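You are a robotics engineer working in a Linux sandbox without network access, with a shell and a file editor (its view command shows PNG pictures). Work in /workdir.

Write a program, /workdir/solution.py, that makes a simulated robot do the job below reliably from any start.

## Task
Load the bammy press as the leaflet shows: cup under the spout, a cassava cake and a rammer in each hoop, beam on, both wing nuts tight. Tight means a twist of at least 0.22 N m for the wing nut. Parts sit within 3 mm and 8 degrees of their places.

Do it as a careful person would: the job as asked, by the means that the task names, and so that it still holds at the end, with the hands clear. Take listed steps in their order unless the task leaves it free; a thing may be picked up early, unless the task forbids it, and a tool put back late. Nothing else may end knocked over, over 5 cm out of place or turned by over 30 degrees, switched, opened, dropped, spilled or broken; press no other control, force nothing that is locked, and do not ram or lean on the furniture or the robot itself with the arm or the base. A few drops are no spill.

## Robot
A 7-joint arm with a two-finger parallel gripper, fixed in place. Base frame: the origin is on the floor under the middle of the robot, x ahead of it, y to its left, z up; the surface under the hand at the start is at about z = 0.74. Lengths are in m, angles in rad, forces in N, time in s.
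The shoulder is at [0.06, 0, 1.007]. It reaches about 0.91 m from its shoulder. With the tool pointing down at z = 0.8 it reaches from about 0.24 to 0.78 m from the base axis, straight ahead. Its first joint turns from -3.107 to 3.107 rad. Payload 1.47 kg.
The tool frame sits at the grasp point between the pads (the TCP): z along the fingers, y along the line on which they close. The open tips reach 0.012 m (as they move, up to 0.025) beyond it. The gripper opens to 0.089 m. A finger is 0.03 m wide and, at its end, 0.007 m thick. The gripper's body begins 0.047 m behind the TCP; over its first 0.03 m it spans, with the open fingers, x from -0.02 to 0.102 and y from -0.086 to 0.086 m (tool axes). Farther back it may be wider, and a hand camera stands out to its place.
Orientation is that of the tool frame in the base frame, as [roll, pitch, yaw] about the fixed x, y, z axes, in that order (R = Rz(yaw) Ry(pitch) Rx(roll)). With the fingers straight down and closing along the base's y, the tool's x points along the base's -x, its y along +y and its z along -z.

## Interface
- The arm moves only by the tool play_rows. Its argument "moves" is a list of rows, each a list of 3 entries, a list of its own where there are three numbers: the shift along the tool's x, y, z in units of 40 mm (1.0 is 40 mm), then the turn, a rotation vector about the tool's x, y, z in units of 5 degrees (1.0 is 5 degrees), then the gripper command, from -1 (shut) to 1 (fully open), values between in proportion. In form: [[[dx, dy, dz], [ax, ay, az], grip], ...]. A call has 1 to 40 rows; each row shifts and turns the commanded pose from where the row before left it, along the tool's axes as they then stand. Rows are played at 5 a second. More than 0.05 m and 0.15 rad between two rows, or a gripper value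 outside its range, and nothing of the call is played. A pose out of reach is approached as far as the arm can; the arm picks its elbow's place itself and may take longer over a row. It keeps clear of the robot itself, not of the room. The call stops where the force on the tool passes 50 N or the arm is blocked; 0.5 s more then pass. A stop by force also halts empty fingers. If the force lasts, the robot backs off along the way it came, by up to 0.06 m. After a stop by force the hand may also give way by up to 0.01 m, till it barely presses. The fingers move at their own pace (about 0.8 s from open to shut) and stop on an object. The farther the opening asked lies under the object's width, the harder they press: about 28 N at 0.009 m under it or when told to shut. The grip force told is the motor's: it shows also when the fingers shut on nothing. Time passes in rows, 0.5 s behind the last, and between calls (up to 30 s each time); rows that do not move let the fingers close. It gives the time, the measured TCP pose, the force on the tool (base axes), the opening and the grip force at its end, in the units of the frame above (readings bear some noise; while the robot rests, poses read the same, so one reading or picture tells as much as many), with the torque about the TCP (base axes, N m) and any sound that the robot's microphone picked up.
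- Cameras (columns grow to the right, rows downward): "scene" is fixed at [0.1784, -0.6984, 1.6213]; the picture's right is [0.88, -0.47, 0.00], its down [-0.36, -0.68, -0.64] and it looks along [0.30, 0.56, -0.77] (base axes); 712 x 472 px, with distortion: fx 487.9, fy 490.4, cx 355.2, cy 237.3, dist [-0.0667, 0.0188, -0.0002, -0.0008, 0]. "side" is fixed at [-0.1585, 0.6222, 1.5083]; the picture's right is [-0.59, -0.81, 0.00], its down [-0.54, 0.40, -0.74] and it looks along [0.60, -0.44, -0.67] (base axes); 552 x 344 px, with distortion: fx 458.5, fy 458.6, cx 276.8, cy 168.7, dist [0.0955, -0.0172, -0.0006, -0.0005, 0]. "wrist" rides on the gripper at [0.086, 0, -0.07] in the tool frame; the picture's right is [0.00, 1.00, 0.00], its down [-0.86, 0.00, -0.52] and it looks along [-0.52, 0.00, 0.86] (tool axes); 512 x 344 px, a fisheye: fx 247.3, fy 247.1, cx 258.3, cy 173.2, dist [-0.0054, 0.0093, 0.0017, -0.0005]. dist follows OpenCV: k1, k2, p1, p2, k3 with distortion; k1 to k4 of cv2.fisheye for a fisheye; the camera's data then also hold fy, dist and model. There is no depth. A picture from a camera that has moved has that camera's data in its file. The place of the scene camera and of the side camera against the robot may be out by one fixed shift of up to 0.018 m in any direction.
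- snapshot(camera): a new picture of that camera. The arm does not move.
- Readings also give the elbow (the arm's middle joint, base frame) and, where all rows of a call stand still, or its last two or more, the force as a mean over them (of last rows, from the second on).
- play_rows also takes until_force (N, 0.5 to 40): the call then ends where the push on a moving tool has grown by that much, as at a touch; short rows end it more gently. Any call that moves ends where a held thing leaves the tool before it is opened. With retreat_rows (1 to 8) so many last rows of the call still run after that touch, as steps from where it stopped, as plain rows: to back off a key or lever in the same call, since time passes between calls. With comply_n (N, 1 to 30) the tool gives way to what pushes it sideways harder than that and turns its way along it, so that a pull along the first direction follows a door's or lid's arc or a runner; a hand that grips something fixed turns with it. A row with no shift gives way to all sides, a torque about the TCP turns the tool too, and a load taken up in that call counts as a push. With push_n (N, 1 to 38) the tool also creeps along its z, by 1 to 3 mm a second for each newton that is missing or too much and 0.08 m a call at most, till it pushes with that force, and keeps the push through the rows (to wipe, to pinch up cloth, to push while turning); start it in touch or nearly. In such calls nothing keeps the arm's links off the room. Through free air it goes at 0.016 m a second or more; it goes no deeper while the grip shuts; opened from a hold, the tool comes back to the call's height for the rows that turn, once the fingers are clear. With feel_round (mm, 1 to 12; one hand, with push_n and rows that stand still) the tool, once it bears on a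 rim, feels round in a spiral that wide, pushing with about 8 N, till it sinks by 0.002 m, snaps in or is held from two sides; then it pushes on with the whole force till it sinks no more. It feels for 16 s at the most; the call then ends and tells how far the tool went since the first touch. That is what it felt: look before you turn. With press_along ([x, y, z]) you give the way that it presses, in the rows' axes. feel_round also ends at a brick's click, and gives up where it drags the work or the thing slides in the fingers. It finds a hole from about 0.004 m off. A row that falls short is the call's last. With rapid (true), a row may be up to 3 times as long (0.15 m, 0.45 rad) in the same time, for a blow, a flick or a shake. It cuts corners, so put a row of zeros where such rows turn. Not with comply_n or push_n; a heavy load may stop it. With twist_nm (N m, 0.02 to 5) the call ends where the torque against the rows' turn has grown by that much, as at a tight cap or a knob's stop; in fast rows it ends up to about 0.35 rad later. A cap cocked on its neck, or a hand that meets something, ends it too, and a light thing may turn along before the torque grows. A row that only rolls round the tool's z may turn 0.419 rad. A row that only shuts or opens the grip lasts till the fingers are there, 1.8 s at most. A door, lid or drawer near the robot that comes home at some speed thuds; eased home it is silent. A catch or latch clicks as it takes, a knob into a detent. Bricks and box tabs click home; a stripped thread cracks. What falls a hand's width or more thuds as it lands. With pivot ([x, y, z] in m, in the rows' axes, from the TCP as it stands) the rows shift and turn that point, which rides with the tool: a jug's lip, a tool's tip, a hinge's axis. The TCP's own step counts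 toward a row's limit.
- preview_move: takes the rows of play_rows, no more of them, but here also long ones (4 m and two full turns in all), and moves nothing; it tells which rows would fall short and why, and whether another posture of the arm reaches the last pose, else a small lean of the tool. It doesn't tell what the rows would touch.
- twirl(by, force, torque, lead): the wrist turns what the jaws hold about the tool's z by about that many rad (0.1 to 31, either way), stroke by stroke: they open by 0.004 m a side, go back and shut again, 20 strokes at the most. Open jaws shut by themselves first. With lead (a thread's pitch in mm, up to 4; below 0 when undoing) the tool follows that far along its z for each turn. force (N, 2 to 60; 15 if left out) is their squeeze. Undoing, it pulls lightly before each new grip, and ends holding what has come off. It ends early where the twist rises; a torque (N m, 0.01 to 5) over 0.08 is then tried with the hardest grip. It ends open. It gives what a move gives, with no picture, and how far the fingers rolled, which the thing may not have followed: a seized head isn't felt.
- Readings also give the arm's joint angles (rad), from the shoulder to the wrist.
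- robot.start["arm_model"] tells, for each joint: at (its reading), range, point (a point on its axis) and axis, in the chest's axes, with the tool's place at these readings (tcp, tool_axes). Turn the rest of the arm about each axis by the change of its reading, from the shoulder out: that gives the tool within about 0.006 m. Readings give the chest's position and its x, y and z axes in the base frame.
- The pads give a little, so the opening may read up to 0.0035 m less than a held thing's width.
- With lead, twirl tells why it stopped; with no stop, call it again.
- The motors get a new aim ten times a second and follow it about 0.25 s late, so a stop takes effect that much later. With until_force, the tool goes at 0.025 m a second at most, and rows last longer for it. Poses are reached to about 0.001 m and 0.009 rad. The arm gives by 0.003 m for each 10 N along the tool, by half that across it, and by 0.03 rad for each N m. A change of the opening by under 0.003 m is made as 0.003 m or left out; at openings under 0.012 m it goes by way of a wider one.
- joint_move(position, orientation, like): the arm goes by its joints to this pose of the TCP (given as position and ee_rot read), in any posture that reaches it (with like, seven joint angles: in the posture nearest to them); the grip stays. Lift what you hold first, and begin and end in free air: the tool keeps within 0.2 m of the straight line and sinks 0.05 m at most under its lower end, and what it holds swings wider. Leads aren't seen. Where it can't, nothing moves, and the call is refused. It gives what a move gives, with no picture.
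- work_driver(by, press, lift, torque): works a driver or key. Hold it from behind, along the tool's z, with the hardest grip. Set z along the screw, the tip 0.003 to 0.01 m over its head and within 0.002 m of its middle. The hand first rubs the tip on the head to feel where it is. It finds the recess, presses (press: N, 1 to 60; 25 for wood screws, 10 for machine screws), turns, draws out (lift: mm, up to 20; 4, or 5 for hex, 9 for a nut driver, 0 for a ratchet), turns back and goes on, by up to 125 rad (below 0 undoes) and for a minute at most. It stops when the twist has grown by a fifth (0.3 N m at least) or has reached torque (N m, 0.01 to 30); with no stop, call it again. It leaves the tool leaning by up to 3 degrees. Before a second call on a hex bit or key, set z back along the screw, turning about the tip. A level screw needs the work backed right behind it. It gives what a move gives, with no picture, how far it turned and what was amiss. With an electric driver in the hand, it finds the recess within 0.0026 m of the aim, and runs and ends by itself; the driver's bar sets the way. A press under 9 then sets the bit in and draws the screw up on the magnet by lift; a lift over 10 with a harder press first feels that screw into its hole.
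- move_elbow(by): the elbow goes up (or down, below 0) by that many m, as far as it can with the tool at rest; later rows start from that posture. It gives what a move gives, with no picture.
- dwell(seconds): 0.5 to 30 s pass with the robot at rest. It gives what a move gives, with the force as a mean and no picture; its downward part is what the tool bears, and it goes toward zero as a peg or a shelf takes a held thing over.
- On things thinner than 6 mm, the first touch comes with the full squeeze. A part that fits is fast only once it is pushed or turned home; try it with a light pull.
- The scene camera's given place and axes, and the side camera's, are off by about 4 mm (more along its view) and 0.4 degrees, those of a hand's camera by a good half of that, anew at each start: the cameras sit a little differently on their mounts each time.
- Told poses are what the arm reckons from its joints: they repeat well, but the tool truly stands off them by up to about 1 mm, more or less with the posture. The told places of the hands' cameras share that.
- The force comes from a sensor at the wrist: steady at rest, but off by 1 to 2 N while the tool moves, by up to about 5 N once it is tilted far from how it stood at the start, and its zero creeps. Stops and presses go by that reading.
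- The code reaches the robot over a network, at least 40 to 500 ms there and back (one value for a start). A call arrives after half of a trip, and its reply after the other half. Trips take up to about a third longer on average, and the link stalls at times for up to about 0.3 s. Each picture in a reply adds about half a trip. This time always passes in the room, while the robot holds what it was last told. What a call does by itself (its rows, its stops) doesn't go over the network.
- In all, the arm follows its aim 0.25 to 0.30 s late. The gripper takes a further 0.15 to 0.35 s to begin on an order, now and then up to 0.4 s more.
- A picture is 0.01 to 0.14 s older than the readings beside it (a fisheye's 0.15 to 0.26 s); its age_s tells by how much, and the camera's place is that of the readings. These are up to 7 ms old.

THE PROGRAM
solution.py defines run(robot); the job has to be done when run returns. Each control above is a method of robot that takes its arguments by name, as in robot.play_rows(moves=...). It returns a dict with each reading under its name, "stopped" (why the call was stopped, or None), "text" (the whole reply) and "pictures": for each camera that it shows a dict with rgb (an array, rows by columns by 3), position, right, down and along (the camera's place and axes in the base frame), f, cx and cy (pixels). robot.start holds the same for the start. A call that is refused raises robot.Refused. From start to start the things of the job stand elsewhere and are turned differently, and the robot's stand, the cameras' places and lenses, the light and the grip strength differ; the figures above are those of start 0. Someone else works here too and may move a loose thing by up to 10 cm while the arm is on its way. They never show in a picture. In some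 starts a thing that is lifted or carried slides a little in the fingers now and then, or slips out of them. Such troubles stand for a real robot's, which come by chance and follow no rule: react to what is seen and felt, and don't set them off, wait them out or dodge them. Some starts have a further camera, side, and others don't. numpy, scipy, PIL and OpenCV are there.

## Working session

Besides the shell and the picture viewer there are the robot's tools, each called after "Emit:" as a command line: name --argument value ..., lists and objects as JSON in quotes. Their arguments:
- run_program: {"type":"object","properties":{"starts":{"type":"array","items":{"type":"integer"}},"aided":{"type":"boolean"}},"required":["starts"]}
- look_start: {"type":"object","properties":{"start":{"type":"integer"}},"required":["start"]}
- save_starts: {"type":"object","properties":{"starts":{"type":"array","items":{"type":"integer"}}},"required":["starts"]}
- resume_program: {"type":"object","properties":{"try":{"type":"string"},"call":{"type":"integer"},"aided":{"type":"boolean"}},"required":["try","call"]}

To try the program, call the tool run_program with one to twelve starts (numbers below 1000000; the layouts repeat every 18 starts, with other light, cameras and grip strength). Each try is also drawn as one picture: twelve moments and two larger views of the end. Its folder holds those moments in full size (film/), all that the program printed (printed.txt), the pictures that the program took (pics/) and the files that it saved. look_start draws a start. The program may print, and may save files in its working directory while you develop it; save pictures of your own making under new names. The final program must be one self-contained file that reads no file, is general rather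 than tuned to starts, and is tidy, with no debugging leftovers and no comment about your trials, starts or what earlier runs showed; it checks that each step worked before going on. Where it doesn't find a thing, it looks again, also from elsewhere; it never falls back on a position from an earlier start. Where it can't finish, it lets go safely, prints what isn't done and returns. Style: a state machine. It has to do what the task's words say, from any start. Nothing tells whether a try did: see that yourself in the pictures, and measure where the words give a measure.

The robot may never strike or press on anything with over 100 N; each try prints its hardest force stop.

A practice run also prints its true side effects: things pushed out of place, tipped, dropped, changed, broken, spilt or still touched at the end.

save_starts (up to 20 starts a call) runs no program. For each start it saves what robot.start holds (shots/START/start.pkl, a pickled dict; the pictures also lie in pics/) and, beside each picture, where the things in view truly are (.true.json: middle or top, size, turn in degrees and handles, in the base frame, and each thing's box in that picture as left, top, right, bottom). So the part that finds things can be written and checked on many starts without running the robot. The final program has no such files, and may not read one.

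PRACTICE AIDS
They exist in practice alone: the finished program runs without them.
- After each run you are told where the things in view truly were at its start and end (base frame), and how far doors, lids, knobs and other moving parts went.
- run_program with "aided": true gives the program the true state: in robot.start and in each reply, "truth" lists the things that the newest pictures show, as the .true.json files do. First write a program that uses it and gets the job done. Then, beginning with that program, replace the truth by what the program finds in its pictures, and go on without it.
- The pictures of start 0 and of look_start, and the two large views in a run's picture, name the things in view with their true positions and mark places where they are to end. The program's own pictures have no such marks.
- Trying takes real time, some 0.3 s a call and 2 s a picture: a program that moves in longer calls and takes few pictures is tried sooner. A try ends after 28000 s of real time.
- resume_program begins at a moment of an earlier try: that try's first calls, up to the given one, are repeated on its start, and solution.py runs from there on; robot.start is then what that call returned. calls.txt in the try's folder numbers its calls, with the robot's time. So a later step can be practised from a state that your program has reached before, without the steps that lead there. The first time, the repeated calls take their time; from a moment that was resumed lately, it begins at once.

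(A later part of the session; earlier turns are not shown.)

View /workdir/v/a.png

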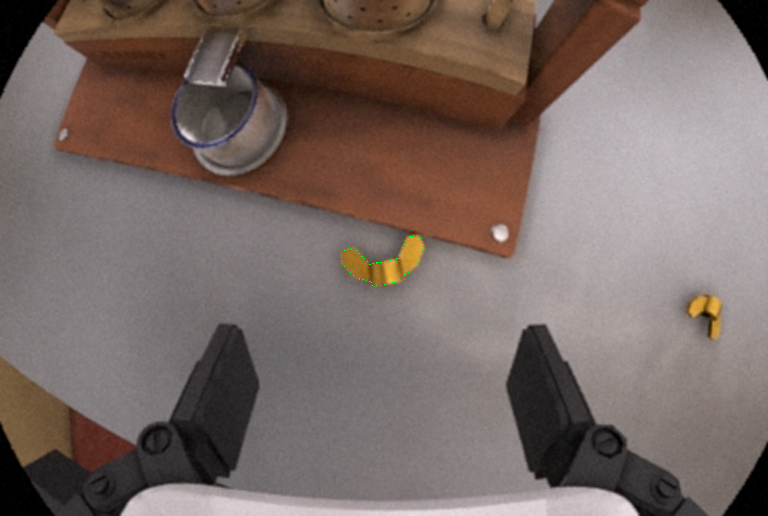

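```bash
cd /workdir; ls; ls dev; wc -l dev/*.py; cat dev/build.sh
```

```text
dev
pics
runs
shots
solution.py
start0
tools.py
v
base.py
build.sh
cam0.py
ed.py
geom.py
head.py
job.py
kin.py
lib.py
models.py
odd.sh
plan.py
press.pkl
rig.py
shape.py
tr.sh
vision.py
world.py
x_cake.py
x_col.py
x_cons.py
x_det.py
x_dims.py
x_e.py
x_hand.py
x_harness.py
x_held.py
x_l.py
x_model0.py
x_nut.py
x_nut2.py
x_ortho.py
x_parts.py
x_parts2.py
x_press.py
x_rec.py
x_resume.py
x_s15.py
x_slide.py
x_stock.py
x_t.py
    20 dev/base.py
    19 dev/cam0.py
     4 dev/ed.py
    98 dev/geom.py
    12 dev/head.py
   544 dev/job.py
   100 dev/kin.py
   107 dev/lib.py
   140 dev/models.py
   250 dev/plan.py
   104 dev/rig.py
    92 dev/shape.py
   300 dev/vision.py
   132 dev/world.py
    33 dev/x_cake.py
    28 dev/x_col.py
    19 dev/x_cons.py
    20 dev/x_det.py
    62 dev/x_dims.py
   188 dev/x_e.py
     7 dev/x_hand.py
    44 dev/x_harness.py
    16 dev/x_held.py
     9 dev/x_l.py
     1 dev/x_model0.py
    11 dev/x_nut.py
    11 dev/x_nut2.py
     9 dev/x_ortho.py
    14 dev/x_parts.py
    45 dev/x_parts2.py
    21 dev/x_press.py
    70 dev/x_rec.py
    25 dev/x_resume.py
     9 dev/x_s15.py
    14 dev/x_slide.py
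    15 dev/x_stock.py
     7 dev/x_t.py
  2600 total
cd /workdir/dev
cat head.py geom.py shape.py models.py vision.py world.py plan.py rig.py job.py > ../solution.py
[ "$1" = final ] || cat x_rec.py >> ../solution.py
python -c "import ast;ast.parse(open('/workdir/solution.py').read())"
```

```bash
cd /workdir/dev; cat head.py geom.py shape.py models.py
```

```text
"""Loads the bammy press: cup, drain board, hoops, cakes, rammers, beam and both wing nuts."""
import math
from contextlib import suppress
from copy import copy
from dataclasses import dataclass
from enum import Enum, auto
from functools import cached_property, lru_cache

import cv2
import numpy as np
from scipy.spatial.transform import Rotation

UP = np.array([0.0, 0.0, 1.0])
CAMERA = np.array([[0.0, -0.85561, -0.51762, 0.086], [1, 0, 0, 0], [0, -0.51762, 0.85561, -0.07], [0, 0, 0, 1]])


def turn(vector):
    return Rotation.from_rotvec(vector).as_matrix()


def about_z(angle):
    return turn(UP * angle)


def frame(R=None, p=(0, 0, 0)):
    T = np.eye(4)
    if R is not None:
        T[:3, :3] = R
    T[:3, 3] = p
    return T


def inv(T):
    return frame(T[:3, :3].T, -T[:3, :3].T @ T[:3, 3])


def carry(T, points):
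    return np.asarray(points) @ T[:3, :3].T + T[:3, 3]


def shifted(T, by):
    return frame(T[:3, :3], T[:3, 3] + by)


def heading(vector):
    return math.atan2(vector[1], vector[0])


def hand(side, lean=0.0):
    """Tool axes with the camera on the heading `side`; lean > 0 swings the fingers to that side."""
    return about_z(side) @ turn([0, -lean, 0]) @ np.diag([1.0, -1.0, -1.0])


def looking(target, distance, side, lean=0.0):
    R = hand(side, lean)
    return frame(R, np.asarray(target) - R @ (CAMERA[:3, 2] * distance + CAMERA[:3, 3]))


class Arm:
    """Kinematics in the elbow-up posture (third joint at zero)."""

    def __init__(self, start):
        model = start["arm_model"]
        chest = np.array(start["chest position"], float)
        self.at = np.array(model["at"])
        self.low, self.high = np.array(model["range"]).T
        self.points = np.array(model["point"]) + chest
        self.axes = np.array(model["axis"])
        self.axes /= np.linalg.norm(self.axes, axis=1, keepdims=True)
        self.tcp = np.array(model["tcp"]) + chest
        self.tool = Rotation.from_matrix(np.array(model["tool_axes"]).T).as_matrix()
        self.shoulder = self.points[0]

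    def forward(self, q):
        n = len(q)
        R, t = np.tile(np.eye(3), (n, 1, 1)), np.zeros((n, 3))
        points, axes = np.empty((n, 7, 3)), np.empty((n, 7, 3))
        for j in range(7):
            points[:, j], axes[:, j] = R @ self.points[j] + t, R @ self.axes[j]
            R = R @ turn(np.outer(q[:, j] - self.at[j], self.axes[j]))
            t = points[:, j] - R @ self.points[j]
        T = np.tile(np.eye(4), (n, 1, 1))
        T[:, :3, :3], T[:, :3, 3] = R @ self.tool, R @ self.tcp + t
        return T, points, axes

    def solve(self, poses):
        """Joint angles for each pose, and whether it is reached with room to spare."""
        poses = np.asarray(poses).reshape(-1, 4, 4)
        wrist = poses[:, :3, 3] - 0.247 * poses[:, :3, 2] - self.shoulder
        q = np.tile([0.0, 0.3, 0.0, 1.6, 0.0, 1.2, 0.0], (len(poses), 1))
        q[:, 0] = np.arctan2(wrist[:, 1], wrist[:, 0])
        free = [0, 1, 3, 4, 5, 6]
        for i in range(40):
            T, points, axes = self.forward(q)
            spin = Rotation.from_matrix(poses[:, :3, :3] @ T[:, :3, :3].transpose(0, 2, 1))
            if i == 0:
                quat = spin.as_quat()
                q[:, 6] = 2 * np.arctan2((quat[:, :3] * axes[:, 6]).sum(1), quat[:, 3])
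                continue
            error = np.hstack([poses[:, :3, 3] - T[:, :3, 3], 0.3 * spin.as_rotvec()])
            if np.abs(error).max() < 1e-5:
                break
            J = np.concatenate([np.cross(axes, T[:, None, :3, 3] - points), 0.3 * axes], 2)[:, free]
            step = np.linalg.solve(J @ J.transpose(0, 2, 1) + 2e-4 * np.eye(6), J @ error[..., None])[..., 0]
            q[:, free] += step / np.maximum(1, np.abs(step).max(1, keepdims=True) / 0.4)
            q[:, :6] = np.clip(q[:, :6], self.low[:6], self.high[:6])
            q[:, 3] = np.maximum(q[:, 3], 0.42)
        q[:, 6] = (q[:, 6] + np.pi) % (2 * np.pi) - np.pi
        room = np.minimum(q - self.low, self.high - q).min(1)
        return q, (np.abs(error).max(1) < 4e-4) & (room > 0.08)


class Shape:
    """A rigid thing: convex solids, and the outlines that a camera may see of them."""

    def __init__(self, pitch=0.004):
        self.pitch = pitch
        self.solids = []
        self.points, self.tangents, self.radii = np.zeros((0, 3)), np.zeros((0, 3)), np.zeros(0)

    @cached_property
    def corners(self):
        return np.vstack([corners for _, _, corners in self.solids])

    @cached_property
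    def bounds(self):
        return self.corners.min(0), self.corners.max(0)

    @cached_property
    def size(self):
        return np.linalg.norm(self.corners, axis=1).max()

    def _outline(self, points, tangents, radius):
        self.points = np.vstack([self.points, points])
        self.tangents = np.vstack([self.tangents, tangents])
        self.radii = np.r_[self.radii, np.full(len(points), radius)]
        return self

    def line(self, a, b, radius=0.0, count=None):
        """An edge, or with a radius one flank of a rod."""
        a, b = np.array(a, float), np.array(b, float)
        length = np.linalg.norm(b - a)
        count = count or max(1, round(length / self.pitch))
        along = (np.arange(count) + 1.0)[:, None] / (count + 1)
        return self._outline(a + along * (b - a), np.tile((b - a) / length, (count, 1)), radius)

    def circle(self, x, y, z, radius, thick=0.0, count=None):
        """A round edge; `thick` > 0 is the outer flank of a ring of wire, < 0 the inner one."""
        count = count or max(12, round(2 * np.pi * radius / self.pitch))
        a = np.arange(count) * 2 * np.pi / count
        out = np.c_[np.cos(a), np.sin(a), 0 * a]
        return self._outline([x, y, z] + radius * out, np.cross(UP, out), thick)

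    def prism(self, polygon, z0, z1, T=np.eye(4), edges=True):
        polygon = np.array(polygon, float)
        low, high = (carry(T, np.c_[polygon, np.full(len(polygon), z)]) for z in (z0, z1))
        normals = np.vstack([np.cross(np.roll(low, -1, 0) - low, T[:3, 2]), T[:3, 2], -T[:3, 2]])
        normals /= np.linalg.norm(normals, axis=1, keepdims=True)
        corners = np.vstack([low, high])
        self.solids.append((normals, (normals @ corners.T).max(1), corners))
        for i in range(len(polygon) if edges else 0):
            self.line(low[i - 1], low[i]).line(high[i - 1], high[i]).line(low[i], high[i])
        return self

    def box(self, x0, x1, y0, y1, z0, z1, edges=True):
        (x0, x1), (y0, y1) = sorted((x0, x1)), sorted((y0, y1))
        return self.prism([(x0, y0), (x1, y0), (x1, y1), (x0, y1)], z0, z1, edges=edges)

    def drum(self, x, y, radius, z0, z1, rims=True, flanks=True):
        a = np.arange(16) * np.pi / 8
        self.prism(np.c_[x + radius * np.cos(a), y + radius * np.sin(a)], z0, z1, edges=False)
        if rims:
            self.circle(x, y, z0, radius).circle(x, y, z1, radius)
        if flanks:
            self.line((x, y, z0), (x, y, z1), radius).line((x, y, z0), (x, y, z1), -radius)
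        return self

    def contour(self, eye):
        """The outline points as they lie for an eye at this place (in the shape's frame)."""
        sight = eye - self.points
        sight -= (sight * self.tangents).sum(1, keepdims=True) * self.tangents
        distance = np.linalg.norm(sight, axis=1, keepdims=True) + 1e-9
        sight /= distance
        radius = self.radii[:, None]
        sine = np.minimum(np.abs(radius) / distance, 1)
        return self.points + radius * np.sqrt(1 - sine ** 2) * np.cross(self.tangents, sight) + np.abs(radius) * sine * sight

    def hides(self, eye, points, swell=-0.0003):
        """Which of the points have one of the solids between them and the eye."""
        hidden = np.zeros(len(points), bool)
        for normals, offsets, _ in self.solids:
            gap = offsets + swell - points @ normals.T
            rate = (eye - points) @ normals.T
            at = gap / np.where(np.abs(rate) < 1e-12, 1e-12, rate)
            enter = np.maximum(np.where(rate < 0, at, 0).max(1), 0)
            leave = np.minimum(np.where(rate >= 0, at, 1).min(1), 1)
            hidden |= enter < leave
        return hidden

    def distance(self, points):
        """About how far each point is from the solids (below zero inside)."""
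        return np.min([(points @ normals.T - offsets).max(-1) for normals, offsets, _ in self.solids], 0)


def fingertip(width):
    """How far the fingertips stand beyond the TCP at this opening."""
    return math.sqrt(0.055 ** 2 - (width / 2 - 0.009) ** 2) - 0.030


@lru_cache(maxsize=64)
def hand_shape(width):
    shape, tip, half = Shape(0.008), fingertip(width), width / 2
    across = frame(turn([0, np.pi / 2, 0]))
    for s in (-1, 1):
        shape.box(-0.015, 0.015, s * half, s * (half + 0.007), tip - 0.018, tip)
        shape.box(-0.015, 0.015, s * half, s * (half + 0.014), tip - 0.040, tip - 0.018)
        link = [(0.037, 0.002), (0.037, 0.018), (0.058, 0.047), (0.10, 0.05), (0.10, 0.002)]
        shape.prism([(back - tip, s * (half + out)) for back, out in link[::s]], -0.016, 0.016, across)
    shape.box(-0.021, 0.021, -0.056, 0.056, -0.077, -0.047).box(-0.04, 0.04, -0.056, 0.056, -0.13, -0.077)
    shape.box(0.03, 0.105, -0.018, 0.018, -0.125, -0.059).box(-0.062, -0.035, -0.022, 0.022, -0.155, -0.093)
    return shape.drum(0, 0, 0.046, -0.27, -0.13)


def press_shape():
    shape = Shape(0.012)
    shape.box(-0.1746, 0.1746, -0.0996, 0.0448, 0.001, 0.0113).box(-0.1496, 0.1496, -0.0296, 0.0296, 0.0113, 0.0571)
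    for s in (-1, 1):
        shape.box(s * 0.1509, s * 0.1675, -0.0195, 0.0195, 0.0113, 0.1282)
        shape.drum(s * ROD_X, 0, 0.0039, 0.0571, ROD_TOP, rims=False).circle(s * ROD_X, 0, ROD_TOP, 0.0039)
        shape.circle(s * 0.1634, -0.0882, 0.0123, 0.0042).circle(s * 0.1634, 0.0339, 0.0123, 0.0042)
    return shape.circle(0, RING_Y, 0.016, 0.0294, 0.002, 32).circle(0, RING_Y, 0.016, 0.0294, -0.002, 32)


def leaflet_shape():
    side = frame(np.array([[0.0, 0, 1], [1, 0, 0], [0, 1, 0]]))
    return Shape(0.015).prism([(0, 0), (0.19, 0), (0.125, 0.265)], -0.21, 0.21, side)


def board_shape():
    shape = Shape(0.008).box(-0.1448, 0.1448, -0.0289, 0.0289, 0.0004, 0.0139)
    for x in SEATS:
        shape.circle(x, 0, 0.019, 0.0285, count=24)
        for groove in (-0.009, 0, 0.009):
            for s in (-1, 1):
                shape.line((x - 0.02, groove + s * 0.001, 0.0143), (x + 0.02, groove + s * 0.001, 0.0143), count=2)
                shape.line((x + s * 0.02, groove - 0.0005, 0.0143), (x + s * 0.02, groove + 0.0005, 0.0143), count=2)
    for s in (-1, 1):
        shape.circle(s * ROD_X, 0, 0.0143, 0.0046, count=20).line((s * 0.011, -0.031, 0.012), (s * 0.011, -0.057, 0.012), count=7)
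    shape.line((-0.011, -0.057, 0.009), (0.011, -0.057, 0.009), count=5)
    return shape.box(-0.0108, 0.0108, -0.057, -0.029, 0.005, 0.009, edges=False)


def beam_shape():
    shape = Shape(0.008).box(-0.1676, 0.1676, -0.0146, 0.0146, 0.0004, 0.0197)
    return shape.circle(-ROD_X, 0, 0.0197, 0.0048, count=24).circle(ROD_X, 0, 0.0197, 0.0048, count=24)


def tube_shape(radius, bore, height):
    return Shape(0.003).drum(0, 0, radius, 0, height).circle(0, 0, height, bore)


def cake_shape():
    return Shape(0.003).drum(0, 0, 0.0204, 0.0026, 0.0175).drum(0, 0, 0.018, 0, 0.0202, flanks=False)


def rammer_shape():
    return Shape().drum(0, 0, 0.0204, 0.0004, 0.0096).drum(0, 0, 0.0118, 0.0096, 0.0345)


def nut_shape():
    shape = Shape(0.0025).drum(0, 0, 0.0093, 0, 0.012).circle(0, 0, 0, 0.0048).circle(0, 0, 0.012, 0.004)
    wing = np.array([(8, 2), (17, 6), (23, 15.2), (22, 22.2), (15, 22.6), (8, 12)]) / 1000
    for s in (-1, 1):
        shape.prism(wing, -0.0022, 0.0022, frame(np.array([[s, 0, 0], [0, 0, -s], [0, 1, 0]])))
    return shape


def lattice(xs, ys, zs):
    return np.stack(np.meshgrid(xs, ys, zs), -1).reshape(-1, 3).astype(float)


def around(radius, zs):
    return np.array([(radius * np.cos(a), radius * np.sin(a), z) for a in np.arange(6) * np.pi / 3 for z in zs])


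@dataclass(frozen=True, eq=False)
class Kind:
    name: str
    shape: Shape
    tint: tuple         # log(R/G) and log(G/B) against the table, then their spreads
    skin: np.ndarray    # points that show this tint
    height: float
    rests: tuple = (0,)  # tilts (degrees) at which it can lie still
    order: int = 0      # how often it repeats in a turn about its axis; 0 if it is round
    doubtful: float = 0.3  # a find that scores less is not believed
    most_lean: float = 20  # degrees that the hand may lean when it puts the thing in its place

    @property
    def long(self):
        return self.shape.size > 0.1


TABLE, WIDE = 0.74, 0.089
PITCH, FIRM_TWIST, MOST_TRIES = 0.00125, 0.36, 16
STRIDE = np.array([35, 35, 0, 25, 14, 18, 10])  # path samples for each radian of each joint
ROD_X, ROD_TOP, ROD_STEP, RING_Y, SEATS = 0.125, 0.159, 0.1335, -0.064, (0.0, -0.07, 0.07)
PLATE_TOP, BED_TOP, BOARD_TOP, POST_TOP = 0.012, 0.058, 0.072, 0.129
TEAK, PINE, CREAM = (0.41, 0.33, 0.09, 0.11), (0.175, 0.30, 0.06, 0.09), (0.045, 0.15, 0.05, 0.06)
BRASS, STEEL = (0.2, 0.85, 0.13, 0.33), (0.0, -0.02, 0.12, 0.17)
PRESS = Kind("press", press_shape(), TEAK, lattice(np.linspace(-0.165, 0.165, 6), (-0.09, -0.03, 0.035), [0.011]), 0.16, order=1)
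LEAFLET = Kind("leaflet", leaflet_shape(), (0.05, 0.1, 0.1, 0.12), lattice((-0.2, 0, 0.2), [0.003], [0.006]), 0.265, order=1)
BOARD = Kind("drain board", board_shape(), PINE, lattice(np.linspace(-0.138, 0.138, 6), (-0.022, 0.022), [0.013]), 0.019, order=1)
BEAM = Kind("beam", beam_shape(), TEAK, lattice(np.linspace(-0.16, 0.16, 6), (-0.008, 0.008), [0.012]), 0.02, order=2)
CUP = Kind("cup", tube_shape(0.0255, 0.0226, 0.04), STEEL, around(0.022, [0.03]), 0.04, (0, 90, 180))
HOOP = Kind("hoop", tube_shape(0.0245, 0.0222, 0.0362), STEEL, around(0.0233, [0.036]), 0.036, (0, 90))
CAKE = Kind("cake", cake_shape(), CREAM, around(0.014, [0.012]), 0.02, (0, 90))
RAMMER = Kind("rammer", rammer_shape(), PINE, np.vstack([around(0.015, [0.006]), around(0.005, [0.028])]), 0.036, (0, 108, 180))
NUT = Kind("wing nut", nut_shape(), BRASS, np.vstack([lattice((-0.017, 0.017), [0], (0.012, 0.017)), lattice((-0.007, 0.007), [0], [0.006])]),
           0.023, (0, 90, 124), 2, 0.2, 0)


@dataclass(eq=False)
class Thing:
    kind: Kind
    pose: np.ndarray
    score: float = 0.0  # how well edges and colour bear it out
    edges: float = 0.0  # the edges' part in that

    @property
    def middle(self):
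        return carry(self.pose, UP * self.kind.height / 2)

    @property
    def tilt(self):
        return math.acos(np.clip(self.pose[2, 2], -1, 1))

    @property
    def bottom(self):
        return carry(self.pose, self.kind.shape.corners)[:, 2].min()

    def distance(self, points):
        return self.kind.shape.distance(carry(inv(self.pose), points))
```

```bash
cd /workdir/dev; cat plan.py rig.py
```

```text
@dataclass(frozen=True)
class Pinch:
    """A way to hold a thing, in its own frame."""
    point: tuple
    across: tuple
    width: float
    bite: float = 0.008  # how far the fingertips pass the point
    cost: float = 0.0
    slide: float = 0.0   # how far off the middle of the pads the point lies, towards their lower corner


@dataclass(eq=False)
class Grasp:
    tool: np.ndarray
    hold: np.ndarray    # the thing's pose in the tool's frame
    width: float
    opening: float
    style: tuple
    cost: float


def pinches(thing):
    kind, R = thing.kind, thing.pose[:3, :3]
    if kind.long:
        width, offsets = (0.058, (-0.035, -0.05, -0.075, -0.11)) if kind is BOARD else (0.03, (0.04, -0.035, 0, 0.075, -0.075, -0.11))
        camera_on_x = -np.sign(R[2, 2])
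        return [Pinch((s * x, 0, kind.height * 0.4), (0, s * camera_on_x, 0), width, 0.006, 1.5 * i)
                for i, x in enumerate(offsets) for s in (-1, 1)]
    if kind is NUT and thing.tilt < 0.5:
        return [Pinch((0, 0, 0.0165), (s, 0, 0), 0.046, 0.007) for s in (-1, 1)]
    width = {CUP: 0.0505, HOOP: 0.049, CAKE: 0.041, RAMMER: 0.041, NUT: 0.046}[kind]
    if abs(R[2, 2]) < 0.7:
        lengthwise, crosswise = about_z(heading(R[:, 2])).T[:2] @ R
        along = {CAKE: 0.014, RAMMER: 0.015, NUT: 0.0165}.get(kind, kind.height / 2)
        ways = [Pinch((0, 0, along), s * crosswise, width, 0.004 if kind is NUT else 0.008) for s in (-1, 1)]
        if kind is NUT:
            ways += [Pinch((0, 0, 0.0113), s * lengthwise, 0.026, cost=4) for s in (-1, 1)]
            ways += [Pinch(w.point, w.across, w.width, 0.005, w.cost + 2, 0.01) for w in ways]
        return ways
    if kind is NUT:
        return [Pinch((0, 0, 0.0165), (s, 0, 0), width) for s in (-1, 1)]
    height, bite = {CUP: (0.028, 0.01), HOOP: (0.026, 0.01), CAKE: (0.0145, 0.0045), RAMMER: (0.027, 0.008)}[kind]
    if R[2, 2] < 0:
        height = 0.005 if kind is RAMMER else kind.height - height
    elif kind is RAMMER:
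        width = 0.024
    return [Pinch((0, 0, height), (np.cos(a), np.sin(a), 0), width, bite) for a in np.arange(24) * np.pi / 12]


def blend(a, b, share):
    spin = Rotation.from_matrix(b[:3, :3] @ a[:3, :3].T).as_rotvec()
    return frame(turn(spin * share) @ a[:3, :3], a[:3, 3] + share * (b[:3, 3] - a[:3, 3]))


def apart(a, b):
    """The distance and the angle between two poses."""
    return np.linalg.norm(a[:3, 3] - b[:3, 3]), Rotation.from_matrix(a[:3, :3] @ b[:3, :3].T).magnitude()


class Planner:
    """Chooses viewpoints, grasps and paths that the arm reaches without touching anything."""

    HOVER = 0.045

    def __init__(self, arm, world):
        self.arm, self.world = arm, world

    def outward(self, point):
        return heading(point - self.arm.shoulder)

    def room(self, tool, q, width, but=None, enough=0.03):
        """How far hand and forearm stay from everything but the table."""
        things = self.world.others(but)
        joints = self.arm.forward(q[None])[1][0]
        forearm = np.vstack([np.linspace(joints[3], joints[4], 6), joints[6]])
        enough = min([enough] + [t.distance(forearm).min() - 0.055 for t in things if t.kind.long])
        return self.world.clearance(hand_shape(round(width, 3)), tool, things, enough)

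    def over_table(self, tool, width):
        return self.world.above_table(hand_shape(round(width, 3)), tool)

    def reach(self, tools, rises):
        """Joint angles at each tool pose and each rise above it, and whether all are reached."""
        q, ok = self.arm.solve([shifted(T, UP * rise) for T in tools for rise in rises])
        q, ok = q.reshape(len(tools), len(rises), 7), ok.reshape(len(tools), len(rises)).all(1)
        return q, ok & (np.ptp(q[..., 6], axis=1) < 1)

    def viewpoint(self, target, distance, side=None, lean=0.54, slack=(0, 0.5, -0.5, 1, -1, 1.6, -1.6)):
        """A tool pose from which the camera looks at the target, as near to the wish as can be."""
        side = self.outward(target) if side is None else side
        wishes = [(abs(s) + 3 * abs(l) + 10 * d, looking(target, distance + d, side + s, lean + l))
                  for s in slack for l in (0, 0.2, -0.2, 0.4, -0.4, 0.6) for d in (0, 0.05, 0.1)]
        tools = [T for _, T in sorted(wishes, key=lambda w: w[0])]
        q, ok = self.arm.solve(tools)
        for i in np.flatnonzero(ok & (q[:, 3] < 2.82)):
            if min(self.room(tools[i], q[i], WIDE), self.over_table(tools[i], WIDE)) > 0.025:
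                return tools[i]
        return None

    def grasps(self, thing):
        """All ways to take the thing where it lies, the best first."""
        ways = []
        for n, pinch in enumerate(pinches(thing)):
            point, y = carry(thing.pose, pinch.point), thing.pose[:3, :3] @ pinch.across
            down = thing.pose[:3, 2] * -np.sign(thing.pose[2, 2]) if abs(thing.pose[2, 2]) > 0.9 else y * y[2] - UP
            down /= np.linalg.norm(down)
            for lean in (0, -10, 10, -20, 20, -28, 30, 40, 50, 58):
                R = np.c_[np.cross(y, down), y, down] @ turn([0, np.radians(lean), 0])
                tool = frame(R, point + R @ [pinch.slide * np.sign(R[2, 0]), 0, pinch.bite - fingertip(pinch.width)])
                pads = carry(tool, lattice((-0.015, 0.015), (-pinch.width / 2 - 0.01, pinch.width / 2 + 0.01), [fingertip(pinch.width)]))
                floor = self.world.table
                if thing.kind is RAMMER and thing.tilt < 0.5:
                    floor = thing.pose[2, 3] + 0.011
                elif thing.bottom > floor + 0.007:
                    floor = thing.bottom
                tool = shifted(tool, UP * max(0.0, floor + 0.0015 - pads[:, 2].min()))
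                bite = fingertip(pinch.width) - carry(inv(tool), point)[2]
                if bite > (0.001 if pinch.slide else 0.0025 if thing.kind.order else -0.002):
                    style = (lean, n if thing.kind.order or thing.tilt > 0.7 else 0)
                    ways.append(Grasp(tool, inv(tool) @ thing.pose, pinch.width, 0, style, pinch.cost + abs(lean) / 12))
        q, ok = self.reach([g.tool for g in ways], (0, self.HOVER))
        good = []
        for i in np.flatnonzero(ok):
            grasp = ways[i]
            for margin, cost in ((0.007, 0), (0.003, 1.5)):
                grasp.opening = grasp.width + 2 * margin
                if self.over_table(grasp.tool, grasp.opening) < 0.0005:
                    continue
                room = min(self.room(shifted(grasp.tool, UP * rise), q[i, 0], grasp.opening, thing, 0.012) for rise in (0, 0.022, self.HOVER))
                if room > 0.0012:
                    grasp.cost += cost + 300 * (0.012 - room) + 0.25 * abs(q[i, 0, 6]) + 2 * max(0, 0.75 - q[i, :, 3].min())
                    good.append(grasp)
                    break
        return sorted(good, key=lambda g: g.cost)

    def delivery(self, slot, goal, hold, width, but=None):
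        """The cheapest (cost, pose of the thing) in which this hold brings it into the slot, or None."""
        count = 24 if slot.kind.order == 0 or slot.kind is NUT else slot.kind.order
        poses = [goal @ frame(about_z(2 * np.pi * i / count)) for i in range(count)]
        tools = [pose @ inv(hold) for pose in poses]
        rises = np.linspace(max(slot.bottom, 0), slot.entry + 0.012, 5 if slot.kind.long else 3)
        q, ok = self.reach(tools, rises)
        options = []
        for i in np.flatnonzero(ok):
            room = min(self.room(shifted(tools[i], UP * rise), q[i, k], width + 0.008 * (k == 0), but, 0.012) for k, rise in enumerate(rises))
            if room > 0.0006:
                wrist = abs(q[i, 0, 6] + 2.3) if slot.kind is NUT else 0.25 * abs(q[i, 0, 6])
                options.append((150 * (0.012 - room) + wrist, poses[i]))
        return min(options, key=lambda o: o[0], default=None)

    def direct(self, thing, grasps, slot, goal):
        """The best grasp that takes the thing straight to its slot, or None."""
        best, least, tried = None, np.inf, set()
        for grasp in grasps if thing.tilt < 0.5 else ():
            if grasp.style not in tried and grasp.cost < least and abs(grasp.style[0]) <= slot.kind.most_lean:
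                tried.add(grasp.style)
                option = self.delivery(slot, goal, grasp.hold, grasp.width, thing)
                if option and grasp.cost + option[0] < least:
                    best, least = grasp, grasp.cost + option[0]
        return best

    def outcomes(self, kind, hold):
        """(cost, lean) for each lean of the hand at which a thing held so could be set down."""
        found = []
        for lean in np.radians((0, -10, 10, -20, 20, -28, 30, 40, 50, 58)):
            R = hand(0, lean) @ hold[:3, :3]
            tilt = math.degrees(math.acos(np.clip(R[2, 2], -1, 1)))
            rest = min(kind.rests, key=lambda t: abs(t - tilt))
            off = abs(rest - tilt) + (math.degrees(max(0.0, abs(R[2, 0]) - 0.32)) if kind.order and rest else 0)
            if off < (33 if rest == 0 and not kind.long else 14):
                found.append((rest / 6 + (off / 14) ** 2 + abs(lean), lean))
        return sorted(found)

    def bare_spots(self, thing, near):
        """Free places on the table within easy reach, the handiest first."""
        world, size = self.world, thing.kind.shape.size
        spots = world.map.grid[::6, ::6][(world.map.firm & (world.map.off_mat > size + 0.025))[::6, ::6]]
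        spots[:, 2] = world.table
        radius = np.linalg.norm((spots - self.arm.shoulder)[:, :2], axis=1)
        room = np.min([t.distance(spots + UP * 0.005) for t in world.others(thing)], 0)
        cost = np.linalg.norm(spots - near, axis=1) + 2 * np.abs(radius - 0.56) + 3 * np.maximum(0, 0.11 - room)
        keep = (radius > 0.35) & (radius < 0.66) & (room > 0.055)
        return spots[keep][np.argsort(cost[keep])]

    def set_down(self, thing, hold, width, lean):
        """A tool pose with this lean that stands the held thing on a free place, or None."""
        tools, shape = [], thing.kind.shape
        for spot in self.bare_spots(thing, thing.middle)[:40]:
            for aside in (0, 0.8, -0.8, 1.6, -1.6):
                R = hand(self.outward(spot) + aside, lean)
                tool = resting(thing.kind, R @ hold[:3, :3], spot) @ inv(hold)
                axis = R @ hold[:3, 2]
                if axis[2] > 0.8 or math.cos(heading(axis) - self.outward(spot)) > -0.4:
                    tools.append(shifted(tool, UP * max(0.0, 0.001 - self.over_table(tool, width))))
        q, ok = self.reach(tools, (0, self.HOVER)) if tools else (None, [])
        for i in np.flatnonzero(ok):
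            if (self.world.above_table(shape, tools[i] @ hold) < 0.009 and self.room(tools[i], q[i, 0], width + 0.016, thing) > 0.015
                    and self.world.clearance(shape, tools[i] @ hold, self.world.others(thing)) > 0.025):
                return tools[i]
        return None

    def staging(self, thing, grasps):
        """The best grasp and lean to set the thing down nearer by or more upright, or None."""
        options = [(grasp.cost / 2 + cost, i, lean) for i, grasp in enumerate(grasps) for cost, lean in self.outcomes(thing.kind, grasp.hold)]
        for _, i, lean in sorted(options)[:30]:
            if self.set_down(thing, grasps[i].hold, grasps[i].width, lean) is not None:
                return grasps[i]
        return None

    def raised(self, tool, height):
        """The pose lifted to this height, drawn in towards the robot if need be; unchanged if that is out of reach."""
        inward = -about_z(self.outward(tool[:3, 3]))[:, 0]
        tools = [shifted(tool, UP * max(0.0, height - tool[2, 3]) + inward * d) for d in np.arange(8) * 0.02]
        ok = self.arm.solve(tools)[1]
        return tools[ok.argmax()] if ok.any() else tool

    def path(self, start, wrist, end, width, load=None):
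        """Tool poses up, across and down again, no higher than is needed to pass everything. `load` is (shape, hold)."""
        def room(tool, q):
            least = min(self.room(tool, q, width), self.over_table(tool, width))
            if load:
                pose = tool @ load[1]
                least = min(least, self.world.above_table(load[0], pose), self.world.clearance(load[0], pose, self.world.others(), 0.03))
            return least

        def straight(a, b):
            tools = [blend(a, b, share) for share in np.linspace(0, 1, 2 + int(apart(a, b)[0] / 0.02))]
            return tools, self.arm.solve(tools)[0]

        ends, best = [room(T, q) - 0.002 for T, q in zip((start, end), self.arm.solve([start, end])[0])], None
        for height in self.world.table + np.array([0, 0.11, 0.16, 0.21, 0.26, 0.32, 0.38]):
            up, down = straight(start, self.raised(start, height)), straight(self.raised(end, height), end)
            a, b = up[1][-1].copy(), down[1][0]
            a[6] += 2 * np.pi * np.round((wrist - a[6]) / (2 * np.pi))
            qs = np.linspace(a, b, 3 + int(np.abs(b - a) @ STRIDE))[1:-1]
            across = list(self.arm.forward(qs)[0])
            needs = [min(e + 0.3 * apart(tool, T)[0] for e, T in zip(ends, (start, end))) for tool in across]
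            needs = np.minimum(needs + [ends[0]] * len(up[0]) + [ends[1]] * len(down[0]), 0.02)
            lack = 0.0
            for tool, q, need in zip(across + up[0] + down[0], [*qs, *up[1], *down[1]], needs):
                lack = max(lack, (need - room(tool, q)) / max(0.002, 0.7 * need))
                if best and lack >= best[0]:
                    break
            if best is None or lack < best[0]:
                best = lack, up[0][1:] + across + down[0]
            if lack == 0:
                break
        return best[1] if best[0] < 1 else None


class Setback(Exception):
    """A step did not work; the state machine sorts things out and tries again."""


class Rig:
    """The robot, in the frame of its wrist camera's pictures."""

    def __init__(self, robot):
        self.robot, self.reading = robot, robot.start
        self.arm, self.camera = Arm(robot.start), Camera()
        self.offsets = [np.zeros(3)]
        self.aim, self.opening = self.pose, WIDE

    @property
    def offset(self):
        return np.median(self.offsets[-15:], 0)

    @property
    def pose(self):
        return frame(Rotation.from_euler("xyz", self.reading["ee_rot"]).as_matrix(), self.reading["position"] + self.offset)

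    @property
    def width(self):
        return self.reading["width"]

    @property
    def wrist(self):
        return self.reading["joint angles"][6]

    @property
    def grip(self):
        return float(np.clip(2 * self.opening / WIDE - 1, -1, 1))

    def wait(self):
        self.reading = self.robot.dwell(seconds=0.5)
        return self.reading

    def wait_for_jaws(self):
        """On something soft the jaws may go on correcting their opening for some seconds."""
        widths = [self.width]
        while len(widths) < 3 or np.ptp(widths[-3:]) > 0.0005 and len(widths) < 12:
            widths.append(self.wait()["width"])

    def look(self):
        self.wait()
        view = View(self.robot.snapshot(camera="wrist")["pictures"]["wrist"], self.width, self.camera)
        self.offsets.append(view.tool[:3, 3] - self.reading["position"])
        return view

    def swing(self, tool):
        """Go by the joints, into the posture that the planner reckons with."""
        angles = Rotation.from_matrix(tool[:3, :3]).as_euler("xyz")
        self.reading = self.robot.joint_move(position=(tool[:3, 3] - self.offset).tolist(), orientation=angles.tolist(),
                                             like=self.arm.solve(tool)[0][0].tolist())
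        self.aim = tool if self.reading["stopped"] is None else self.pose

    def play(self, poses, **guards):
        """One row for each pose. Tells whether a guard ended the move early."""
        for first in range(0, len(poses), 40):
            rows = []
            for pose in poses[first:first + 40]:
                step = inv(self.aim) @ pose
                rows.append([(step[:3, 3] / 0.04).tolist(), (Rotation.from_matrix(step[:3, :3]).as_rotvec(degrees=True) / 5).tolist(), self.grip])
                self.aim = pose
            self.reading = self.robot.play_rows(moves=rows, **guards)
            why = self.reading["stopped"]
            if why:
                self.aim = self.pose
                if "asked" in why:
                    return True
                raise Setback(why)
        return False

    def follow(self, poses, pace):
        """Along the poses, gathering speed and easing off; `pace` is the longest row in metres."""
        poses = [self.aim, *poses]
        marks = np.cumsum([0] + [max(d, a / 3) + 1e-9 for d, a in map(apart, poses, poses[1:])])
        rows, done = [], 0.0
        while done < marks[-1]:
            done = min(marks[-1], done + min(pace, 0.008 + 0.7 * done, 0.006 + 0.4 * (marks[-1] - done)))
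            i = min(np.searchsorted(marks, done), len(marks) - 1)
            rows.append(blend(poses[i - 1], poses[i], (done - marks[i - 1]) / (marks[i] - marks[i - 1])))
        self.play(rows)
        distance, angle = apart(self.pose, self.aim)
        self.aim = blend(self.aim, self.pose, 0.3 if distance < 0.002 and angle < 0.02 else 1.0)

    def creep(self, tool, step, **guards):
        distance, angle = apart(self.aim, tool)
        count = max(1, math.ceil(max(distance / step, angle / 0.14)))
        return self.play([blend(self.aim, tool, (i + 1) / count) for i in range(count)], **guards)

    def roll(self, angle, step, **guards):
        count = max(1, math.ceil(abs(angle) / step))
        return self.play([self.aim @ frame(about_z(angle * (i + 1) / count)) for i in range(count)], **guards)

    def jaws(self, opening):
        self.opening = opening
        for _ in range(2):
            self.reading = self.robot.play_rows(moves=[[[0, 0, 0], [0, 0, 0], self.grip]])
            if self.reading["stopped"] is None:
                break
            self.aim = self.pose
```

```bash
cd /workdir/dev; sed -n 1,290p job.py
```

```text
@dataclass(eq=False)
class Slot:
    """A place in the press. Heights are those of the thing above where it is to end."""
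    kind: Kind
    base: "Slot | None"
    at: tuple
    entry: float            # here it first could touch
    bottom: float = -0.003  # the hand goes no deeper than this
    force: float = 5.0      # a push of so many newtons ends the way down
    thing: "Thing | None" = None
    tries: int = 0
    setbacks: int = 0


def slots_in_order():
    board = Slot(BOARD, None, (0, 0, BED_TOP), ROD_TOP - BED_TOP, force=8)
    hoops = [Slot(HOOP, board, (x, 0, BOARD_TOP - BED_TOP), 0.005) for x in SEATS]
    cakes = [Slot(CAKE, hoop, (0, 0, 0), HOOP.height, 0.028, 2) for hoop in hoops]
    rammers = [Slot(RAMMER, hoop, (0, 0, CAKE.height), HOOP.height - CAKE.height, 0.001, 2.5) for hoop in hoops]
    beam = Slot(BEAM, None, (0, 0, POST_TOP), ROD_TOP - POST_TOP, force=8)
    seat = POST_TOP + BEAM.height
    nuts = [Slot(NUT, None, (x, 0, seat), ROD_TOP - seat, ROD_TOP - seat - 0.005, 3) for x in (-ROD_X, ROD_X)]
    return [Slot(CUP, None, (0, RING_Y, PLATE_TOP), 0.007), board, *hoops, *cakes, *rammers, beam, *nuts]


class State(Enum):
    SURVEY = auto()
    CALIBRATE = auto()
    TAKE_STOCK = auto()
    CHOOSE = auto()
    LOCATE = auto()
    SEARCH = auto()
    APPROACH = auto()
    MAKE_ROOM = auto()
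    TAKE = auto()
    SET_ASIDE = auto()
    BRING = auto()
    INSERT = auto()
    EASE_DOWN = auto()
    LEVEL = auto()
    START_THREAD = auto()
    TIGHTEN = auto()
    VERIFY = auto()
    RECOVER = auto()
    FINISH = auto()
    DONE = auto()


class Job:
    def __init__(self, robot):
        self.robot, self.rig = robot, Rig(robot)
        self.slots = slots_in_order()
        self.world = self.planner = None
        self.views = []       # the latest survey
        self.sights = []      # close pictures of the thing in question
        self.slot = self.thing = self.grasp = self.hold = self.target = None
        self.direct = False
        self.surveys = self.setbacks = 0

    def run(self):
        state = State.SURVEY
        while state is not State.DONE:
            try:
                state = getattr(self, state.name.lower())()
            except (Setback, self.robot.Refused) as trouble:
                print(f"{state.name.lower()}: {trouble}")
                state = {State.RECOVER: State.FINISH, State.FINISH: State.DONE}.get(state, State.RECOVER)

    # Moving and looking

    def travel(self, tool):
        rig, load = self.rig, None if self.hold is None else (self.thing.kind.shape, self.hold)
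        path = self.planner.path(rig.aim, rig.wrist, tool, max(rig.width, rig.opening), load)
        if path is None:
            raise Setback("no free way")
        rig.follow(path, 0.03 if load else 0.046)
        if apart(rig.pose, tool)[0] > 0.003:
            rig.follow([tool], 0.02)
        if apart(rig.pose, tool)[0] > 0.02:
            raise Setback("the arm fell short")

    def rise(self, by):
        self.rig.follow([shifted(self.rig.aim, UP * by)], 0.02)

    def look_at(self, point, distance, **wishes):
        tool = self.planner.viewpoint(point, distance, **wishes)
        if tool is None:
            raise Setback("no place to look from")
        self.travel(tool)
        self.right_elbow()
        if self.rig.opening < WIDE:
            self.rig.jaws(WIDE)
        return self.rig.look()

    def right_elbow(self):
        """Bring the elbow back on top, where the planner reckons with it."""
        rig = self.rig
        now = np.array(rig.reading["joint angles"])
        if abs(now[2]) > 0.25:
            qs = np.linspace(now, rig.arm.solve(rig.aim)[0][0], 12)
            if all(min(self.planner.room(tool, q, WIDE), self.planner.over_table(tool, WIDE)) > 0.02
                   for tool, q in zip(rig.arm.forward(qs)[0], qs)):
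                with suppress(self.robot.Refused):
                    rig.swing(rig.aim)

    def goal(self, slot):
        base = self.world.press if slot.base is None else slot.base.thing
        return frame(self.world.press.pose[:3, :3], carry(base.pose, slot.at))

    def holding(self):
        """Whether the fingers feel the thing. A lying nut may turn in them, so any firm hold of it will do."""
        width, force = self.rig.width, self.rig.reading["finger_force"]
        if self.thing.kind is CAKE:
            return width < self.grasp.width and (force > 0.5 or self.rig.wait()["finger_force"] > 0.5)
        any_hold = self.thing.kind is NUT and self.thing.tilt > 0.5 and width > 0.012
        return force > 8 and (any_hold or abs(width - self.grasp.width) < 0.004)

    def check_hold(self):
        """Make sure that the thing is still in the hand and see how it has slid there. A cake is only felt."""
        hold = self.hold if self.thing.kind is CAKE else held_pose(self.rig.look(), self.thing.kind, self.hold)
        if hold is None or not self.holding():
            raise Setback(f"the {self.thing.kind.name} is not in the hand as it should be")
        self.hold = hold

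    def let_go(self, margin):
        """Open the hand and note where the thing should now be."""
        self.thing = Thing(self.thing.kind, self.rig.pose @ self.hold)
        self.rig.jaws(min(WIDE, self.grasp.width + 2 * margin))
        self.hold = None

    # States

    def survey(self):
        rig = self.rig
        self.surveys += 1
        if self.surveys > 12:
            return State.FINISH
        skew = 0.2 * ((self.surveys + 1) % 3 - 2) if self.surveys > 1 else 0.0
        stations = [(a, 0.56, 0.54) for a in np.linspace(-1.35, 1.35, 7)] + [(a, 0.38, 0.26) for a in np.linspace(1.1, -1.1, 4)]
        self.views = []
        for azimuth, radius, lean in stations:
            target = [*(rig.arm.shoulder + about_z(azimuth + skew)[:, 0] * radius)[:2], TABLE]
            tool = looking(target, 0.4, azimuth + skew, lean)
            if self.planner is None or self.views:
                rig.swing(tool)
            else:
                self.travel(tool)
            if rig.opening < WIDE:
                rig.jaws(WIDE)
            self.views.append(rig.look())
        if self.planner is not None:
            return State.TAKE_STOCK
        table_map = TableMap(self.views, TABLE)
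        rig.camera.grey = table_map.grey
        finds = [sharpen(best_views(self.views, t.middle, (), 4) or self.views, t, FLAT)
                 for t in sweep(self.views, PRESS, table_map.spots(step=2), rest_turns(PRESS, [0]))]
        press = max(finds, key=lambda t: t.score, default=None)
        if press is None or press.score < PRESS.doubtful:
            return State.SURVEY
        self.world = World(table_map, press)
        self.world.leaflet = self.find_leaflet()
        self.planner = Planner(rig.arm, self.world)
        return State.CALIBRATE

    def find_leaflet(self):
        """The leaflet stands behind the press and faces the same way."""
        press = self.world.press
        shifts = lattice(np.arange(-0.15, 0.15, 0.004), np.arange(-0.09, 0.09, 0.004), [0]) @ press.pose[:3, :3].T
        guesses = []
        for angle in np.arange(-8, 9) * 0.02:
            pose = press.pose @ frame(about_z(angle), (0, 0.17, 0))
            scores = edge_scores(best_views(self.views, pose[:3, 3], [press]), LEAFLET, pose, shifts, [press], 0.003)
            guesses.append((scores.max(), shifted(pose, shifts[scores.argmax()])))
        return Thing(LEAFLET, *max(guesses, key=lambda g: g[0])[::-1])

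    def calibrate(self):
        """Pictures of the press from all round tell where it stands and how the camera sits on the hand."""
        world, views = self.world, []
        front = heading(world.press.pose[:3, 1])
        for x, side, lean in ((0.1, 2.3, 0), (0.1, 1.2, 0.45), (0.08, 0, 0.75), (0, 0, 0), (-0.08, 0, 0.75), (-0.1, -1.2, 0.45), (-0.1, -2.3, 0)):
            target = carry(world.press.pose, (x, -0.02, 0.07))
            views.append(self.look_at(target, 0.24, side=front + side, lean=lean, slack=(0, 0.3, -0.3)))
        world.press = fit(views, world.press, (0.01, 0.01, 0.002, 0, 0, 0.03), (), (10, 8, 6, 4, 3, 2, 1.5, 1.5), calibrate=True)
        if world.press.score < PRESS.doubtful:
            self.world = self.planner = None
            return State.SURVEY
        self.views += views
        return State.TAKE_STOCK

    def missing(self, kind):
        wanted = sum(slot.kind is kind and slot.thing is None for slot in self.slots)
        return wanted - sum(thing.kind is kind for thing in self.world.loose)

    def take_stock(self):
        world = self.world
        world.loose = []
        for toppled in (False, True):
            for kind in (BOARD, BEAM, CAKE, RAMMER, NUT, CUP, HOOP):
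                if self.missing(kind) > 0:
                    spots = world.floor(world.map.spots(step=1 + kind.long))
                    spots = spots if toppled else spots[spots[:, 2] < world.table + 0.001]
                    tilts = kind.rests if toppled or kind is NUT else [0]
                    world.loose += world.detect(self.views, kind, spots, tilts, self.missing(kind))
        world.map.vouch([thing for thing in world.others() if thing.score > 0.4])
        return State.CHOOSE

    def choose(self):
        self.slot = next((slot for slot in self.slots if slot.thing is None), None)
        if self.slot is None:
            return State.FINISH
        things = [thing for thing in self.world.loose if thing.kind is self.slot.kind]
        if not things:
            return State.SURVEY
        self.thing = min(things, key=lambda t: t.tilt + np.linalg.norm(t.middle - self.world.press.middle))
        return State.LOCATE

    def replace(self, thing):
        """Note a new sighting of the thing in question."""
        self.world.loose = [t for t in self.world.loose if t is not self.thing] + [thing] * (thing is not None)
        self.thing = thing or self.thing

    def locate(self):
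        self.slot.tries += 1
        if self.slot.tries > MOST_TRIES:
            return State.FINISH
        kind = self.thing.kind
        self.sights = [self.look_at(self.thing.middle, 0.27 if kind.long else 0.2)]
        finds = [self.world.settle(self.sights, self.thing)]
        if not kind.long:
            spots = self.world.floor(self.world.map.spots(self.thing.middle, 0.02))
            finds += self.world.detect(self.sights, kind, spots, kind.rests, 1, self.thing)
        found = max(finds, key=lambda t: t.score * (1 - t.tilt / 25))
        if found.score < kind.doubtful + 0.05:
            return State.SEARCH
        self.replace(found)
        for slot in self.slots:
            if kind is slot.kind is self.slot.kind and slot.thing is None and self.sits_in(slot):
                self.slot = slot
                self.replace(None)
                return {CAKE: State.LEVEL, NUT: State.TIGHTEN}.get(kind, State.VERIFY)
        return State.APPROACH

    def sits_in(self, slot):
        """Whether the thing in question is in this slot already; a cake in its hoop or a nut on its rod counts at any height."""
        thing, goal = self.thing, self.goal(slot)
        aside, above = np.linalg.norm((thing.middle - goal[:3, 3])[:2]), thing.pose[2, 3] - goal[2, 3]
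        if thing.kind is CAKE:
            return aside < 0.012
        if thing.kind is NUT:
            return aside < 0.004 and thing.tilt < 0.25
        if thing.kind is RAMMER:
            return aside < 0.004 and abs(above) < 0.004 and thing.tilt < 0.12
        return aside < 0.0025 and abs(above) < 0.002 and thing.tilt < 0.06

    def search(self):
        """The thing is not where it was: look round that place, from above and from both sides."""
        world, kind, last = self.world, self.thing.kind, self.thing.middle
        self.replace(None)
        last[2] = world.table
        views = [self.look_at(last, 0.33)]
        side = self.planner.outward(last)
        views += [self.look_at(last, 0.33, side=side + aside, lean=0.2) for aside in (-1.3, 1.3)]
        for slot in self.slots:
            if kind is slot.kind is self.slot.kind is CAKE and slot.thing is None:
                if any(shows_cake(view, self.goal(slot)[:3, 3] + UP * CAKE.height) for view in views):
                    self.slot = slot
                    return State.LEVEL
        spots = world.floor(world.map.spots(last, 0.25, 1 + kind.long))
        found = world.detect(views, kind, spots, kind.rests, 1)
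        if not found:
            return State.SURVEY
        self.replace(found[0])
        return State.LOCATE

    def plan_grasp(self):
        grasps, wanted = self.planner.grasps(self.thing), self.thing.kind is self.slot.kind
        self.grasp = self.planner.direct(self.thing, grasps, self.slot, self.goal(self.slot)) if wanted else None
        self.direct = self.grasp is not None
        self.grasp = self.grasp or self.planner.staging(self.thing, grasps)
        return self.grasp is not None

    def approach(self):
        """Go over the thing and make sure of its place in a second picture."""
        if not self.plan_grasp():
            return State.MAKE_ROOM
        self.travel(shifted(self.grasp.tool, UP * Planner.HOVER))
        view = self.rig.look()
        if self.world.settle([view], self.thing).edges < 0.25:
```

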